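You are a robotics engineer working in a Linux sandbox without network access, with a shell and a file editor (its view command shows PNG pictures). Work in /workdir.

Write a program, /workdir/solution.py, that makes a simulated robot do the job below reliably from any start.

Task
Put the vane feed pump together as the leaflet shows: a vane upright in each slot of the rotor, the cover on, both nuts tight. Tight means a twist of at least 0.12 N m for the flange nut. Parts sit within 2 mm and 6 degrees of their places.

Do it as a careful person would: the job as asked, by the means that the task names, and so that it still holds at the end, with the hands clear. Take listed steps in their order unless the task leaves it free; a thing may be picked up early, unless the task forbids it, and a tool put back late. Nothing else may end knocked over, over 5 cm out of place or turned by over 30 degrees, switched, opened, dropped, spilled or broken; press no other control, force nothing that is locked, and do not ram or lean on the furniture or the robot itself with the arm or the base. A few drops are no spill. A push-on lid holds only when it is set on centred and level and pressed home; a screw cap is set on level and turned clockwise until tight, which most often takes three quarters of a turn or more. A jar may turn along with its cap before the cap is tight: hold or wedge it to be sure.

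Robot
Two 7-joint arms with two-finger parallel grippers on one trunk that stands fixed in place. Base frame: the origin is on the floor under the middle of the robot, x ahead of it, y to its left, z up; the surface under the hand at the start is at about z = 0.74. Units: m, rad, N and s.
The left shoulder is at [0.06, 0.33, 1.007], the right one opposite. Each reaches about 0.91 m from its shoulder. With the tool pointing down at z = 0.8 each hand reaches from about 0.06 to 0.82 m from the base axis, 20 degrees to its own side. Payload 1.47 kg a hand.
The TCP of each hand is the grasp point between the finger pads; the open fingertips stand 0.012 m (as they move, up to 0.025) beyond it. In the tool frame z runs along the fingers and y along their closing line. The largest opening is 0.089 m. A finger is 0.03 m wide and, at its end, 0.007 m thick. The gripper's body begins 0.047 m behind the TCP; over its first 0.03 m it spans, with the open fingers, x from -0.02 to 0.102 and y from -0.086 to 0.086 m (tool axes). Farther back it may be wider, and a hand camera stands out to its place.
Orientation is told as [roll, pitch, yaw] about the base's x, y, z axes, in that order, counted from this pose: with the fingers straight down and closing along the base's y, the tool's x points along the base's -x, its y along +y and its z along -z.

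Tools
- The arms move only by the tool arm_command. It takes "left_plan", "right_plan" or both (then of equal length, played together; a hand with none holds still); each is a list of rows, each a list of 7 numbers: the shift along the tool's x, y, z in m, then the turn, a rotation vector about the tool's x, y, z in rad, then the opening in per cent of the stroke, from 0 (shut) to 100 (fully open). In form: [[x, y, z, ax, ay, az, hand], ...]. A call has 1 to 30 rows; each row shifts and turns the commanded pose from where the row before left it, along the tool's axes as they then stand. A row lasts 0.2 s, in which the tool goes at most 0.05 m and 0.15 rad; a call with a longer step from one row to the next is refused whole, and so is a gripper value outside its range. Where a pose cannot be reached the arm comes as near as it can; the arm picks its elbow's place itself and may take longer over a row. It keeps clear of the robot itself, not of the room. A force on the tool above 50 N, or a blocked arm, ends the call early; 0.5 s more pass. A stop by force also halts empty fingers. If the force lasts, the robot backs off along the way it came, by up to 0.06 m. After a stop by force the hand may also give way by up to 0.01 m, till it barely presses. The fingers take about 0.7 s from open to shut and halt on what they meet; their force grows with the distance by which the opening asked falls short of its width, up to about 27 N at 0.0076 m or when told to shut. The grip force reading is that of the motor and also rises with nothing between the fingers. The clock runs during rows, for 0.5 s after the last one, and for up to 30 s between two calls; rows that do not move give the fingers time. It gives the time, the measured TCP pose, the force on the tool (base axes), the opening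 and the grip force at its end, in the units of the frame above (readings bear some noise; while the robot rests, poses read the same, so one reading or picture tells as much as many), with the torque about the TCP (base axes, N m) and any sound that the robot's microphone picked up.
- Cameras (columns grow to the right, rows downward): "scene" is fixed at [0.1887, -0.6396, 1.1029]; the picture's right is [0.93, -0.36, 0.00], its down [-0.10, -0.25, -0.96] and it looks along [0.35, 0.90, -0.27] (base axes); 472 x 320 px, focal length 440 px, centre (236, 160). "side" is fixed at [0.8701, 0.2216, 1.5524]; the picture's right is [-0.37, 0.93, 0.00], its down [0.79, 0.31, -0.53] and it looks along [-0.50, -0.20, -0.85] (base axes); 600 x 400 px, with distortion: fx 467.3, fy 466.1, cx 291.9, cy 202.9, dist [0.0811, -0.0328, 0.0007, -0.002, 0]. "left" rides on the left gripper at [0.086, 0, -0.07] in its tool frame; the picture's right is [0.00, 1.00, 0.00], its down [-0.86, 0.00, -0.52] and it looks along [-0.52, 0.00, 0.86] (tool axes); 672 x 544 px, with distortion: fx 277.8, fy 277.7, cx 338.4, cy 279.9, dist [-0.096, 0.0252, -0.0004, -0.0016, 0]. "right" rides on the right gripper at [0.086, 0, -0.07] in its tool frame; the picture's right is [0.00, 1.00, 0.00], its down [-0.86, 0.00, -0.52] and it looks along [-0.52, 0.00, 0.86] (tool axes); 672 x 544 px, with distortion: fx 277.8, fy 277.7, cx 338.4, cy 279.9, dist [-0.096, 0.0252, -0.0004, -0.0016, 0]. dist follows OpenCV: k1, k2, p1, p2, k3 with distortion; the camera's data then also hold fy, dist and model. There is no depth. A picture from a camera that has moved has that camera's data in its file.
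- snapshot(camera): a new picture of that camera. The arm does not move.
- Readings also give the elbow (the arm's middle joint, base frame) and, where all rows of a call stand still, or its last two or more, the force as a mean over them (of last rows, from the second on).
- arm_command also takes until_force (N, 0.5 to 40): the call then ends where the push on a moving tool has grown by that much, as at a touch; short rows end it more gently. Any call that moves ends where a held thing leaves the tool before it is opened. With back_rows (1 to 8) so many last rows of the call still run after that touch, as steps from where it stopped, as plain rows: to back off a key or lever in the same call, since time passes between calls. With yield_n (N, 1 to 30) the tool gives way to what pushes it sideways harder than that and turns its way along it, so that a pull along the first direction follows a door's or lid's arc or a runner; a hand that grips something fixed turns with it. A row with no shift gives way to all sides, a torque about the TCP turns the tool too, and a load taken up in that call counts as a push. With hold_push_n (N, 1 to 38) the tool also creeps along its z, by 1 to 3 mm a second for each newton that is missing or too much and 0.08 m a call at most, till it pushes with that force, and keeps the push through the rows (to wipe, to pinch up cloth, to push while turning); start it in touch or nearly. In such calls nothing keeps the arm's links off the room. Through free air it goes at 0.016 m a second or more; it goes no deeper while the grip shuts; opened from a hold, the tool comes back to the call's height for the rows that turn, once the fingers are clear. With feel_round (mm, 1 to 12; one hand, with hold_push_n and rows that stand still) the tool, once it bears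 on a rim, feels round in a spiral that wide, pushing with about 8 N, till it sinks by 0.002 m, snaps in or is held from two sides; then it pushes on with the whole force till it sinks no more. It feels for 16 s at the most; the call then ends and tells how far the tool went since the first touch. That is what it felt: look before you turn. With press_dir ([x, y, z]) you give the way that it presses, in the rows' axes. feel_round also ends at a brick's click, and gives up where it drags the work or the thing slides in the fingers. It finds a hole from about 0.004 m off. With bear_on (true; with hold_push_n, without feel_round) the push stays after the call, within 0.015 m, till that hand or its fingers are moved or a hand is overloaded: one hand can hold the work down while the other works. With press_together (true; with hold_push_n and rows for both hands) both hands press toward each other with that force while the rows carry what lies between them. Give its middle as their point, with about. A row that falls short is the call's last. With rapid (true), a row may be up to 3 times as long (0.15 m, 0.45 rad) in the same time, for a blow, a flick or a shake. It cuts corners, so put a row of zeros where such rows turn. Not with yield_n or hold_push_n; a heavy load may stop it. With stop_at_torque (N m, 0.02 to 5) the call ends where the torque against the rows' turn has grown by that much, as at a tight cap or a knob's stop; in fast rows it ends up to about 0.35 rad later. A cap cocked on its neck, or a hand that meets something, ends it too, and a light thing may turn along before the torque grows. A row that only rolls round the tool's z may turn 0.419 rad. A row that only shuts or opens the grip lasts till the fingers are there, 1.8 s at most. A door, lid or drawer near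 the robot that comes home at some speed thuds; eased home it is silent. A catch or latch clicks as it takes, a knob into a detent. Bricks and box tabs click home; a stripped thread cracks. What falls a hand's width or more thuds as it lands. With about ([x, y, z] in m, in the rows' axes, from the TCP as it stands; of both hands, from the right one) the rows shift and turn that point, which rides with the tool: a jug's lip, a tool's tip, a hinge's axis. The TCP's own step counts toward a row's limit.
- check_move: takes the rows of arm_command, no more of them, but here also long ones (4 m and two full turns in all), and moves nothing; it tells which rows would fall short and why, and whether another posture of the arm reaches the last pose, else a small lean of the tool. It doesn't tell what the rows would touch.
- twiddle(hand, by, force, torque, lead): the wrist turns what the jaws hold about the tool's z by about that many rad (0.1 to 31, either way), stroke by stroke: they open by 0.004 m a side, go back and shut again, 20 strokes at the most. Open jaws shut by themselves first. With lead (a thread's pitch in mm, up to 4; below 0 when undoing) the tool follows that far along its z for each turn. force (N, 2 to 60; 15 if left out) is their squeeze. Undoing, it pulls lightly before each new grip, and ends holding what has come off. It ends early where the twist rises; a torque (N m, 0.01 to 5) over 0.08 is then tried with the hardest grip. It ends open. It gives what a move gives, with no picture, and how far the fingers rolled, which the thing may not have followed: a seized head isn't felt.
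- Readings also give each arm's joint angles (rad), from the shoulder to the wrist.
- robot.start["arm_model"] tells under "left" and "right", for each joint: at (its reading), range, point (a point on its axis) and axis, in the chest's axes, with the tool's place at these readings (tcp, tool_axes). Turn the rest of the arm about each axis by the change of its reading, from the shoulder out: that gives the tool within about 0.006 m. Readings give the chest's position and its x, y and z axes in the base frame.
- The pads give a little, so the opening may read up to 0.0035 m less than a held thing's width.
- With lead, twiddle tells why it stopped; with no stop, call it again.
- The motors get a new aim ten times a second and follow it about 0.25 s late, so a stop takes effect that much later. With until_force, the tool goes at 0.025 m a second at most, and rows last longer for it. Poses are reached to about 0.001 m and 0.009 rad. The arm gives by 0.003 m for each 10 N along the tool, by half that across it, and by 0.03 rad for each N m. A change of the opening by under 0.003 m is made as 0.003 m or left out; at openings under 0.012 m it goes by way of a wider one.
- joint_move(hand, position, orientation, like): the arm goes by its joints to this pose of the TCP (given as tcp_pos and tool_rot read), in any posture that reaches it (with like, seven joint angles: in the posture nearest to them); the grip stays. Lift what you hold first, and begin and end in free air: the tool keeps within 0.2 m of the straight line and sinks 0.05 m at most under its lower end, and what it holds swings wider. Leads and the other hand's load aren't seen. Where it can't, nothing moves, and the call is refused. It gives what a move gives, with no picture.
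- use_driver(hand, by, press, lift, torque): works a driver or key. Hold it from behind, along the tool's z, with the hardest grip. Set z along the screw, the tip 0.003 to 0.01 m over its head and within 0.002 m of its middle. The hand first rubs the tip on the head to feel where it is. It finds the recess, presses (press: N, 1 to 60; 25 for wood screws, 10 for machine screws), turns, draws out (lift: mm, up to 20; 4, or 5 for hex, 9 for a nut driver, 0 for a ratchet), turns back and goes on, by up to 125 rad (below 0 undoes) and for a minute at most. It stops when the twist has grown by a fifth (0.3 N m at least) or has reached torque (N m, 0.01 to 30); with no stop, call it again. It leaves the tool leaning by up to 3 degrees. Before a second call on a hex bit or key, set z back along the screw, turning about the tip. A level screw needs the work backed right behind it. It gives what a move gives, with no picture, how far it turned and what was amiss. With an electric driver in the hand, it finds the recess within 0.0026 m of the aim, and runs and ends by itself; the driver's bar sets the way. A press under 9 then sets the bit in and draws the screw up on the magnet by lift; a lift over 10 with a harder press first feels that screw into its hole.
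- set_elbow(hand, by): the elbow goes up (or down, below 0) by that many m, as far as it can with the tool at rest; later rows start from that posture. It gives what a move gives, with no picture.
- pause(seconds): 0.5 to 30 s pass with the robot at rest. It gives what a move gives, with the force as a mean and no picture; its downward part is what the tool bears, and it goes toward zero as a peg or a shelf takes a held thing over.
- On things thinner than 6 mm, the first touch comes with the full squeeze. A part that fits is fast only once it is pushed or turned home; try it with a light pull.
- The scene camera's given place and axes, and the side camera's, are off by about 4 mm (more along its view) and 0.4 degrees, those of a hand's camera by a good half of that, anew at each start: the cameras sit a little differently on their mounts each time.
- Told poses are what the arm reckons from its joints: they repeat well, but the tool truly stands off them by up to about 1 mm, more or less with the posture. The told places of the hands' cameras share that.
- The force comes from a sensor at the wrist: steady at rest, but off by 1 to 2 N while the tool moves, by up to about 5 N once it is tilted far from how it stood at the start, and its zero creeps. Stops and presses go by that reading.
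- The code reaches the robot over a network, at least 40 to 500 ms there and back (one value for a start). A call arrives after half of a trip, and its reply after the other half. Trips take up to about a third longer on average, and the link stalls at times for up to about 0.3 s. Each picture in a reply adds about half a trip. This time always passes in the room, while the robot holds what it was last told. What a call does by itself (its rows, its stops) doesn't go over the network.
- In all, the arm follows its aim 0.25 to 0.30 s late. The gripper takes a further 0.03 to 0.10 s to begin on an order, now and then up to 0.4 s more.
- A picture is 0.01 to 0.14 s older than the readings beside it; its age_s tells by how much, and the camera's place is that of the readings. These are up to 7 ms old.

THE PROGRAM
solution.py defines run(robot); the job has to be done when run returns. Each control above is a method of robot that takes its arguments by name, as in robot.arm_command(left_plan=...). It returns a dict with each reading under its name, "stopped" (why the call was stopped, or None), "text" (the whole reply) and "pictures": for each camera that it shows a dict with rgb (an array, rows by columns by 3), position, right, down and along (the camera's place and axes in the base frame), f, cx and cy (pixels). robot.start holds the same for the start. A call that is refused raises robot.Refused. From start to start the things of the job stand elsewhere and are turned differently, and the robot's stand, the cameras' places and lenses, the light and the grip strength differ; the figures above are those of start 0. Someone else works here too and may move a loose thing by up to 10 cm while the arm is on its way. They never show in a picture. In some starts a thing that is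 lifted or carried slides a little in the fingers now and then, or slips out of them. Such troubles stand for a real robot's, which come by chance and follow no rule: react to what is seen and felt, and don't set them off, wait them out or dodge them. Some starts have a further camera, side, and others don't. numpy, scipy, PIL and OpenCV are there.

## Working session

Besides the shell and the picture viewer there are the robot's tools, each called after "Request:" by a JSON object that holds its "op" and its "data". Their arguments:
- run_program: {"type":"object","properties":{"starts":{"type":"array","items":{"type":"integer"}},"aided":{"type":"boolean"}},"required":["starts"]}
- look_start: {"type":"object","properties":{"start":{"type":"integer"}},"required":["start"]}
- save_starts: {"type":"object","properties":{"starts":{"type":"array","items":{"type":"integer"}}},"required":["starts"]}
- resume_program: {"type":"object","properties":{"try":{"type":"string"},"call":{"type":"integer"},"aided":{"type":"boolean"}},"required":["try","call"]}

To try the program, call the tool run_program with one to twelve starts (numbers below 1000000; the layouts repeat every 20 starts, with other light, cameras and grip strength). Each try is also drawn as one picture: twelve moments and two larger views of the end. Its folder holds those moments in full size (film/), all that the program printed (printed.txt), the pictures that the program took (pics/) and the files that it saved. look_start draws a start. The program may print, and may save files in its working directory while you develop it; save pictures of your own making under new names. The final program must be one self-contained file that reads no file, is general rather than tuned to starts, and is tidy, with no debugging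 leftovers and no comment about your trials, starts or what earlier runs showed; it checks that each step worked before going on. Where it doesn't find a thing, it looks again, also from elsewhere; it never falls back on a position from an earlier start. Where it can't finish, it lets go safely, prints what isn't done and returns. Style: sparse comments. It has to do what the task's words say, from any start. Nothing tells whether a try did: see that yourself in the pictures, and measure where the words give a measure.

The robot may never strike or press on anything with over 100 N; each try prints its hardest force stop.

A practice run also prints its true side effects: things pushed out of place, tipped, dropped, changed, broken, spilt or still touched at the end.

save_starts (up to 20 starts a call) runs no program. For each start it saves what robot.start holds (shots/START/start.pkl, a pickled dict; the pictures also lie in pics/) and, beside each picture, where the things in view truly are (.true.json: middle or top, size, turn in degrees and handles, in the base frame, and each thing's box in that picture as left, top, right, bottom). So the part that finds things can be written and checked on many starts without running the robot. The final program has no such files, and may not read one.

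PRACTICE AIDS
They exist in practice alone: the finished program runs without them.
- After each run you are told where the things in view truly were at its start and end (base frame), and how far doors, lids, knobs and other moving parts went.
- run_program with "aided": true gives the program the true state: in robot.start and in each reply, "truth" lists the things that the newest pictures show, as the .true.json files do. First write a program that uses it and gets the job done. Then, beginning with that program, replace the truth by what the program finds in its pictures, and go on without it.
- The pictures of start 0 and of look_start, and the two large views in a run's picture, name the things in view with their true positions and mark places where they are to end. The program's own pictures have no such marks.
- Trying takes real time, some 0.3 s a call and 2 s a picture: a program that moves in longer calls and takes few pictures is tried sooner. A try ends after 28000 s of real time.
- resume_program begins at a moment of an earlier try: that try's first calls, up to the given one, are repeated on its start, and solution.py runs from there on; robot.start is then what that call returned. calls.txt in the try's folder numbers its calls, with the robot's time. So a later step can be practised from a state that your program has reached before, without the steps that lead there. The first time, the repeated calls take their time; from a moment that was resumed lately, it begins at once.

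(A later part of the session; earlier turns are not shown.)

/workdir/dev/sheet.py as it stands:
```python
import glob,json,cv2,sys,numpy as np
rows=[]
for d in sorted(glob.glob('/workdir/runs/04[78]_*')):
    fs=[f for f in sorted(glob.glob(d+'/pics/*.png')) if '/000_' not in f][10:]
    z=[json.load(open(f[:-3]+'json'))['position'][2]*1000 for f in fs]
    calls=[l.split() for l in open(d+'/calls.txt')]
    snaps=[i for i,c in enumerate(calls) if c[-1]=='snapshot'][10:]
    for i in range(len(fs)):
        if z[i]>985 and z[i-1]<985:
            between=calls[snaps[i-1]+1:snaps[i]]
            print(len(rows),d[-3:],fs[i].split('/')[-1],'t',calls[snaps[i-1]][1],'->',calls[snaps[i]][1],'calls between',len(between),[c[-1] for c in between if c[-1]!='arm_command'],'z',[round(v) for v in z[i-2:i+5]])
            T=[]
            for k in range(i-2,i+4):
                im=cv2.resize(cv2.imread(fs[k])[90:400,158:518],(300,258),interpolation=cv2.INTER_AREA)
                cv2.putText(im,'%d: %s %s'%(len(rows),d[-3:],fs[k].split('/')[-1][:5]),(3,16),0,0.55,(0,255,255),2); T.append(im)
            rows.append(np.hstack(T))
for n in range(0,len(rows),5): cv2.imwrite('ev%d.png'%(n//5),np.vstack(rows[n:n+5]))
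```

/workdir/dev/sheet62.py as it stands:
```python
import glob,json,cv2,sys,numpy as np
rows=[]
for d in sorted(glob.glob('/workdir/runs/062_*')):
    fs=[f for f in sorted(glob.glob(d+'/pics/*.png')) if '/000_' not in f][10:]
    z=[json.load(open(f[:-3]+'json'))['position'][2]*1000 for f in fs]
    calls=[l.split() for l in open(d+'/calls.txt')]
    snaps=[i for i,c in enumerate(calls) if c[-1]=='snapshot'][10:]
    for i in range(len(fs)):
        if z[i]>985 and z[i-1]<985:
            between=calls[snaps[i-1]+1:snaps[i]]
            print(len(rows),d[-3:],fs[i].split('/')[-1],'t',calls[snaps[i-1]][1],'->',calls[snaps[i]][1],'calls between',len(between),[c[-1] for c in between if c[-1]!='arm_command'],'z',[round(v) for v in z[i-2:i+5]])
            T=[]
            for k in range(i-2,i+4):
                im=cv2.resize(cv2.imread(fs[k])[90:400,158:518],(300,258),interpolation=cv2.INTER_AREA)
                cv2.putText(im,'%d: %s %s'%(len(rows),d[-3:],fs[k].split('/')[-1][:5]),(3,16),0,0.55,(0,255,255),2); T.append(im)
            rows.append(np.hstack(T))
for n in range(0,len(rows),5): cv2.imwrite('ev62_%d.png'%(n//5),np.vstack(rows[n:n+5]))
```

Request:
{"op": "run_program", "data": {"starts": [141,155,163,178]}}

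```text
start 141: the program ran to its end; ended at 1141 s after 360 calls; force stops 0; side effects: none; picture: runs/062_start141/film.png
truly, at the start (base frame, m): liner ring middle [0.531, 0.116, 0.761], turned -77.0 degrees; slotted rotor middle [0.36, -0.137, 0.761], turned 63.0 degrees; bronze vane middle [0.47, 0.127, 0.761], turned 161.0 degrees; bronze vane middle [0.448, -0.159, 0.761], turned -136.0 degrees; bronze vane middle [0.393, -0.006, 0.761], turned 29.0 degrees; bronze vane middle [0.544, -0.124, 0.761], turned -77.0 degrees; feed pump cover middle [0.531, -0.21, 0.77], turned 22.0 degrees; flange nut middle [0.46, 0.077, 0.758], turned 162.0 degrees; flange nut middle [0.589, 0.023, 0.748], turned -95.0 degrees; feed pump housing middle [0.495, -0.025, 0.795], turned -90.0 degrees; short job board middle [0.46, -0.025, 0.746], turned -90.0 degrees; folded grey t-shirt middle [0.473, 0.351, 0.769], turned -89.0 degrees; folded grey t-shirt middle [0.491, 0.356, 0.749], turned -91.0 degrees; brown carton left bottom flap middle [0.375, -0.345, 0.748], turned to 0.0 degrees (shut 90.0, open 0.0); brown carton left wall middle [0.46, -0.345, 0.748], turned to 2.0 degrees (shut 90.0, open 0.0); brown carton front bottom flap middle [0.371, -0.375, 0.742], turned to 0.0 degrees (shut 90.0, open 0.0)
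truly, at the end (base frame, m): liner ring middle [0.495, -0.025, 0.811], turned -96.0 degrees; slotted rotor middle [0.498, -0.025, 0.811], turned 90.0 degrees; bronze vane middle [0.484, -0.025, 0.811], turned -180.0 degrees; bronze vane middle [0.497, -0.039, 0.811], turned -90.0 degrees; bronze vane middle [0.512, -0.025, 0.811], turned 1.0 degrees; bronze vane middle [0.498, -0.011, 0.811], turned -90.0 degrees; feed pump cover middle [0.494, -0.025, 0.83], turned 89.0 degrees; flange nut middle [0.495, 0.018, 0.828], turned 68.0 degrees; flange nut middle [0.495, -0.068, 0.828], turned -41.0 degrees; brown carton left bottom flap middle [0.375, -0.345, 0.748], turned to 0.0 degrees (shut 90.0, open 0.0); brown carton front bottom flap middle [0.371, -0.375, 0.742], turned to 0.0 degrees (shut 90.0, open 0.0); folded grey t-shirt middle [0.473, 0.351, 0.769], turned -89.0 degrees; brown carton left wall middle [0.46, -0.345, 0.748], turned to 2.0 degrees (shut 90.0, open 0.0); folded grey t-shirt middle [0.491, 0.356, 0.749], turned -91.0 degrees; brown carton middle [0.46, -0.375, 0.742], turned -90.0 degrees; brown carton back bottom flap middle [0.371, -0.525, 0.751], turned to 0.0 degrees (shut 90.0, open 0.0)
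truly, parts that move: brown carton left bottom flap turns from 90 (shut) to 0 (open) degrees: 0 at the start, 0 to 0 on the way, 0 at the end; brown carton left wall turns from 90 (shut) to 0 (open) degrees: 2 at the start, 2 to 2 on the way, 2 at the end; brown carton front bottom flap turns from 90 (shut) to 0 (open) degrees: 0 at the start, 0 to 0 on the way, 0 at the end; brown carton left top flap turns from 90 (shut) to 0 (open) degrees: 0 at the start, 0 to 0 on the way, 0 at the end; brown carton front top flap turns from 90 (shut) to 0 (open) degrees: 0 at the start, 0 to 0 on the way, 0 at the end; brown carton back bottom flap turns from 90 (shut) to 0 (open) degrees: 0 at the start, 0 to 0 on the way, 0 at the end
The pump is assembled and both nuts are tight.

start 155: the program ran to its end; ended at 998 s after 343 calls; force stops 0; side effects: none; picture: runs/062_start155/film.png
truly, at the start (base frame, m): liner ring middle [0.517, 0.104, 0.761], turned -32.0 degrees; slotted rotor middle [0.43, 0.101, 0.761], turned 83.0 degrees; bronze vane middle [0.281, 0.051, 0.749], turned -31.0 degrees; bronze vane middle [0.529, -0.03, 0.749], turned -173.0 degrees; bronze vane middle [0.284, 0.167, 0.743], turned 64.0 degrees; bronze vane middle [0.347, -0.123, 0.761], turned 68.0 degrees; feed pump cover middle [0.438, -0.174, 0.77], turned 28.0 degrees; flange nut middle [0.328, -0.074, 0.758], turned 28.0 degrees; flange nut middle [0.368, 0.139, 0.758], turned 41.0 degrees; feed pump housing middle [0.445, -0.025, 0.795], turned -90.0 degrees; short job board middle [0.41, -0.025, 0.746], turned -90.0 degrees; folded grey t-shirt middle [0.423, 0.351, 0.769], turned -89.0 degrees; brown carton left wall middle [0.41, -0.345, 0.748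], turned to 2.0 degrees (shut 90.0, open 0.0); folded grey t-shirt middle [0.441, 0.356, 0.749], turned -91.0 degrees; brown carton left bottom flap middle [0.325, -0.345, 0.748], turned to 0.0 degrees (shut 90.0, open 0.0); brown carton left top flap middle [0.495, -0.345, 0.748], turned to 0.0 degrees (shut 90.0, open 0.0)
truly, at the end (base frame, m): liner ring middle [0.445, -0.025, 0.811], turned -50.0 degrees; slotted rotor middle [0.448, -0.025, 0.811], turned -1.0 degrees; bronze vane middle [0.432, -0.025, 0.811], turned 0.0 degrees; bronze vane middle [0.461, -0.025, 0.811], turned 179.0 degrees; bronze vane middle [0.448, -0.011, 0.811], turned -88.0 degrees; bronze vane middle [0.447, -0.039, 0.811], turned 91.0 degrees; feed pump cover middle [0.446, -0.025, 0.83], turned 89.0 degrees; flange nut middle [0.445, -0.068, 0.828], turned -62.0 degrees; flange nut middle [0.445, 0.018, 0.828], turned 6.0 degrees; folded grey t-shirt middle [0.423, 0.351, 0.769], turned -89.0 degrees; brown carton left bottom flap middle [0.325, -0.345, 0.748], turned to 0.0 degrees (shut 90.0, open 0.0); brown carton front bottom flap middle [0.321, -0.375, 0.742], turned to 0.0 degrees (shut 90.0, open 0.0); brown carton left wall middle [0.41, -0.345, 0.748], turned to 2.0 degrees (shut 90.0, open 0.0); folded grey t-shirt middle [0.441, 0.356, 0.749], turned -91.0 degrees; brown carton middle [0.41, -0.375, 0.742], turned -90.0 degrees; brown carton back bottom flap middle [0.321, -0.525, 0.751], turned to 0.0 degrees (shut 90.0, open 0.0)
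truly, parts that move: brown carton left wall turns from 90 (shut) to 0 (open) degrees: 2 at the start, 2 to 2 on the way, 2 at the end; brown carton left bottom flap turns from 90 (shut) to 0 (open) degrees: 0 at the start, 0 to 0 on the way, 0 at the end; brown carton left top flap turns from 90 (shut) to 0 (open) degrees: 0 at the start, 0 to 0 on the way, 0 at the end; brown carton front bottom flap turns from 90 (shut) to 0 (open) degrees: 0 at the start, 0 to 0 on the way, 0 at the end; brown carton front top flap turns from 90 (shut) to 0 (open) degrees: 0 at the start, 0 to 0 on the way, 0 at the end; brown carton back bottom flap turns from 90 (shut) to 0 (open) degrees: 0 at the start, 0 to 0 on the way, 0 at the end
The pump is assembled and both nuts are tight.

start 163: the program ran to its end; ended at 1046 s after 346 calls; force stops 0; side effects: none; picture: runs/062_start163/film.png
truly, at the start (base frame, m): liner ring middle [0.34, 0.014, 0.758], turned 92.0 degrees; slotted rotor middle [0.391, -0.053, 0.761], turned -32.0 degrees; bronze vane middle [0.396, 0.019, 0.761], turned -73.0 degrees; bronze vane middle [0.338, -0.262, 0.749], turned -43.0 degrees; bronze vane middle [0.383, 0.111, 0.761], turned -6.0 degrees; bronze vane middle [0.527, 0.069, 0.761], turned 157.0 degrees; feed pump cover middle [0.565, -0.234, 0.77], turned -5.0 degrees; flange nut middle [0.462, 0.043, 0.758], turned 35.0 degrees; flange nut middle [0.333, 0.077, 0.746], turned 167.0 degrees; feed pump housing middle [0.495, -0.075, 0.795], turned -90.0 degrees; short job board middle [0.46, -0.075, 0.746], turned -90.0 degrees; folded grey t-shirt middle [0.473, 0.301, 0.769], turned -89.0 degrees; brown carton left wall middle [0.46, -0.395, 0.748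], turned to 2.0 degrees (shut 90.0, open 0.0); brown carton left bottom flap middle [0.375, -0.395, 0.748], turned to 0.0 degrees (shut 90.0, open 0.0); folded grey t-shirt middle [0.491, 0.306, 0.749], turned -91.0 degrees; brown carton left top flap middle [0.545, -0.395, 0.748], turned to 0.0 degrees (shut 90.0, open 0.0)
truly, at the end (base frame, m): liner ring middle [0.495, -0.075, 0.811], turned 98.0 degrees; slotted rotor middle [0.497, -0.075, 0.811], turned -92.0 degrees; bronze vane middle [0.497, -0.089, 0.811], turned -91.0 degrees; bronze vane middle [0.498, -0.059, 0.811], turned -88.0 degrees; bronze vane middle [0.483, -0.075, 0.811], turned 0.0 degrees; bronze vane middle [0.511, -0.075, 0.811], turned 179.0 degrees; feed pump cover middle [0.494, -0.075, 0.83], turned 90.0 degrees; flange nut middle [0.495, -0.032, 0.828], turned -62.0 degrees; flange nut middle [0.495, -0.118, 0.828], turned 154.0 degrees; brown carton left bottom flap middle [0.375, -0.395, 0.748], turned to 0.0 degrees (shut 90.0, open 0.0); brown carton front bottom flap middle [0.371, -0.425, 0.742], turned to 0.0 degrees (shut 90.0, open 0.0); folded grey t-shirt middle [0.473, 0.301, 0.769], turned -89.0 degrees; brown carton left wall middle [0.46, -0.395, 0.748], turned to 2.0 degrees (shut 90.0, open 0.0); brown carton middle [0.46, -0.425, 0.742], turned -90.0 degrees; folded grey t-shirt middle [0.491, 0.306, 0.749], turned -91.0 degrees; brown carton back bottom flap middle [0.371, -0.575, 0.751], turned to 0.0 degrees (shut 90.0, open 0.0)
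truly, parts that move: brown carton left wall turns from 90 (shut) to 0 (open) degrees: 2 at the start, 2 to 2 on the way, 2 at the end; brown carton left bottom flap turns from 90 (shut) to 0 (open) degrees: 0 at the start, 0 to 0 on the way, 0 at the end; brown carton left top flap turns from 90 (shut) to 0 (open) degrees: 0 at the start, 0 to 0 on the way, 0 at the end; brown carton front bottom flap turns from 90 (shut) to 0 (open) degrees: 0 at the start, 0 to 0 on the way, 0 at the end; brown carton front top flap turns from 90 (shut) to 0 (open) degrees: 0 at the start, 0 to 0 on the way, 0 at the end; brown carton back bottom flap turns from 90 (shut) to 0 (open) degrees: 0 at the start, 0 to 0 on the way, 0 at the end
The pump is assembled and both nuts are tight.

start 178: the program ran to its end; ended at 1010 s after 367 calls; force stops 0; side effects: none; picture: runs/062_start178/film.png
truly, at the start (base frame, m): liner ring middle [0.412, 0.249, 0.761], turned -102.0 degrees; slotted rotor middle [0.382, 0.164, 0.755], turned -119.0 degrees; bronze vane middle [0.495, 0.299, 0.761], turned 157.0 degrees; bronze vane middle [0.412, 0.077, 0.761], turned 13.0 degrees; bronze vane middle [0.465, -0.071, 0.761], turned 25.0 degrees; bronze vane middle [0.563, 0.01, 0.761], turned -172.0 degrees; feed pump cover middle [0.564, -0.05, 0.77], turned 8.0 degrees; flange nut middle [0.504, 0.227, 0.758], turned 75.0 degrees; flange nut middle [0.407, -0.065, 0.758], turned 153.0 degrees; folded grey t-shirt middle [0.523, 0.501, 0.769], turned -89.0 degrees; feed pump housing middle [0.545, 0.125, 0.795], turned -90.0 degrees; short job board middle [0.51, 0.125, 0.746], turned -90.0 degrees; folded grey t-shirt middle [0.54, 0.506, 0.749],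 turned -91.0 degrees; brown carton left bottom flap middle [0.425, -0.195, 0.748], turned to 0.0 degrees (shut 90.0, open 0.0); brown carton front bottom flap middle [0.421, -0.225, 0.742], turned to 0.0 degrees (shut 90.0, open 0.0); brown carton left wall middle [0.51, -0.195, 0.748], turned to 2.0 degrees (shut 90.0, open 0.0)
truly, at the end (base frame, m): liner ring middle [0.545, 0.125, 0.811], turned -126.0 degrees; slotted rotor middle [0.547, 0.125, 0.811], turned 179.0 degrees; bronze vane middle [0.533, 0.125, 0.811], turned 179.0 degrees; bronze vane middle [0.547, 0.139, 0.811], turned 89.0 degrees; bronze vane middle [0.547, 0.111, 0.811], turned 89.0 degrees; bronze vane middle [0.561, 0.125, 0.811], turned -180.0 degrees; feed pump cover middle [0.545, 0.125, 0.83], turned 89.0 degrees; flange nut middle [0.545, 0.168, 0.828], turned -63.0 degrees; flange nut middle [0.545, 0.082, 0.828], turned 125.0 degrees; brown carton back bottom flap middle [0.421, -0.375, 0.751], turned to 0.0 degrees (shut 90.0, open 0.0); brown carton front bottom flap middle [0.421, -0.225, 0.742], turned to 0.0 degrees (shut 90.0, open 0.0); brown carton back wall middle [0.51, -0.375, 0.751], turned to 178.0 degrees (shut 90.0, open 0.0); brown carton left bottom flap middle [0.425, -0.195, 0.748], turned to 0.0 degrees (shut 90.0, open 0.0); folded grey t-shirt middle [0.523, 0.501, 0.769], turned -89.0 degrees; nozzle box middle [0.395, -0.575, 0.755], turned -87.0 degrees; brown carton middle [0.51, -0.225, 0.742], turned -90.0 degrees
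truly, parts that move: brown carton left bottom flap turns from 90 (shut) to 0 (open) degrees: 0 at the start, 0 to 0 on the way, 0 at the end; brown carton front bottom flap turns from 90 (shut) to 0 (open) degrees: 0 at the start, 0 to 0 on the way, 0 at the end; brown carton left wall turns from 90 (shut) to 0 (open) degrees: 2 at the start, 2 to 2 on the way, 2 at the end; brown carton left top flap turns from 90 (shut) to 0 (open) degrees: 0 at the start, 0 to 0 on the way, 0 at the end; brown carton back bottom flap turns from 90 (shut) to 0 (open) degrees: 0 at the start, 0 to 0 on the way, 0 at the end; brown carton back wall turns from 90 (shut) to 0 (open) degrees: 178 at the start, 178 to 178 on the way, 178 at the end; brown carton front top flap turns from 90 (shut) to 0 (open) degrees: 0 at the start, 0 to 0 on the way, 0 at the end
The pump is assembled and both nuts are tight.
```

```bash
cd /workdir/dev; md5sum ../solution.py; sed "s/04\[78\]_\*/062_*/; s/'ev%d.png'/'ev62_%d.png'/" sheet.py > sheet62.py; python3 sheet62.py; ls ev62* 2>/dev/null
```

```text
e856b407ffa761c499727020756d4b35  ../solution.py
0 141 283_right.png t 418.8 -> 448.1 calls between 13 [] z [961, 878, 989, 990, 962, 891, 978]
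1 178 136_left.png t 168.5 -> 180.9 calls between 8 [] z [960, 889, 990, 989, 960, 889, 933]
ev62_0.png
```

View /workdir/dev/ev62_0.png

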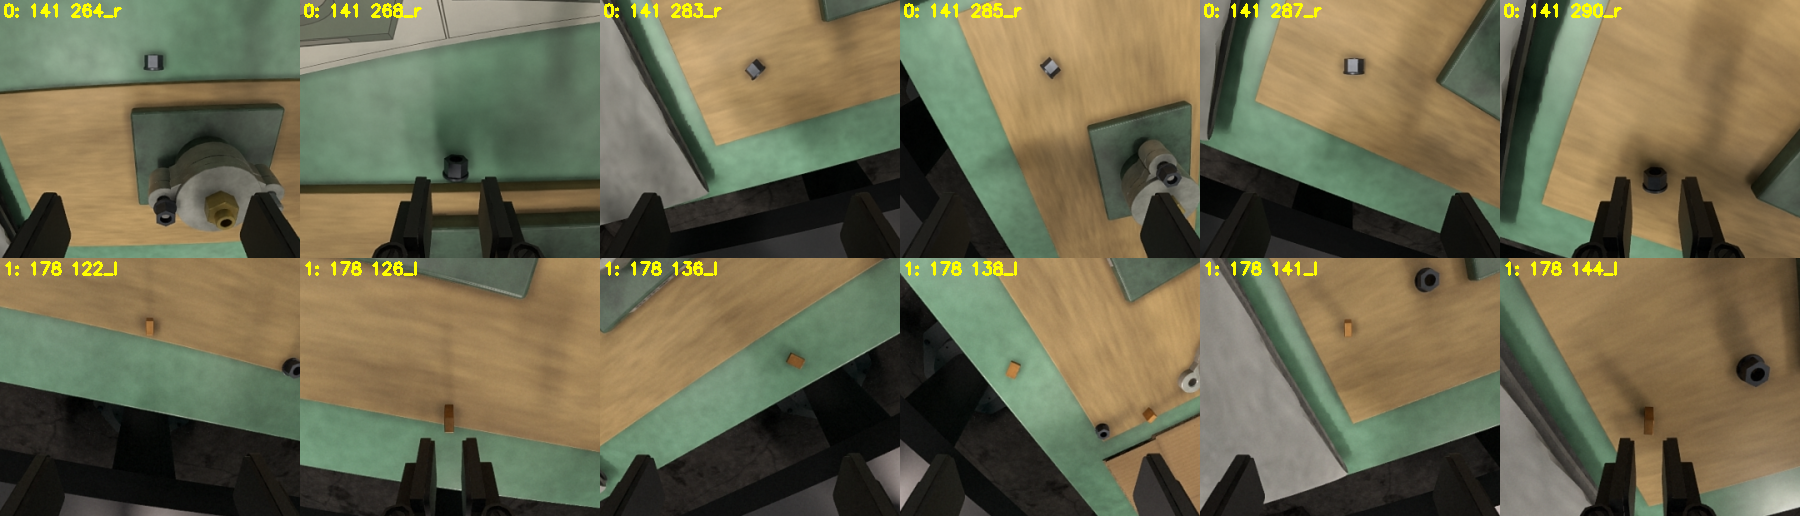

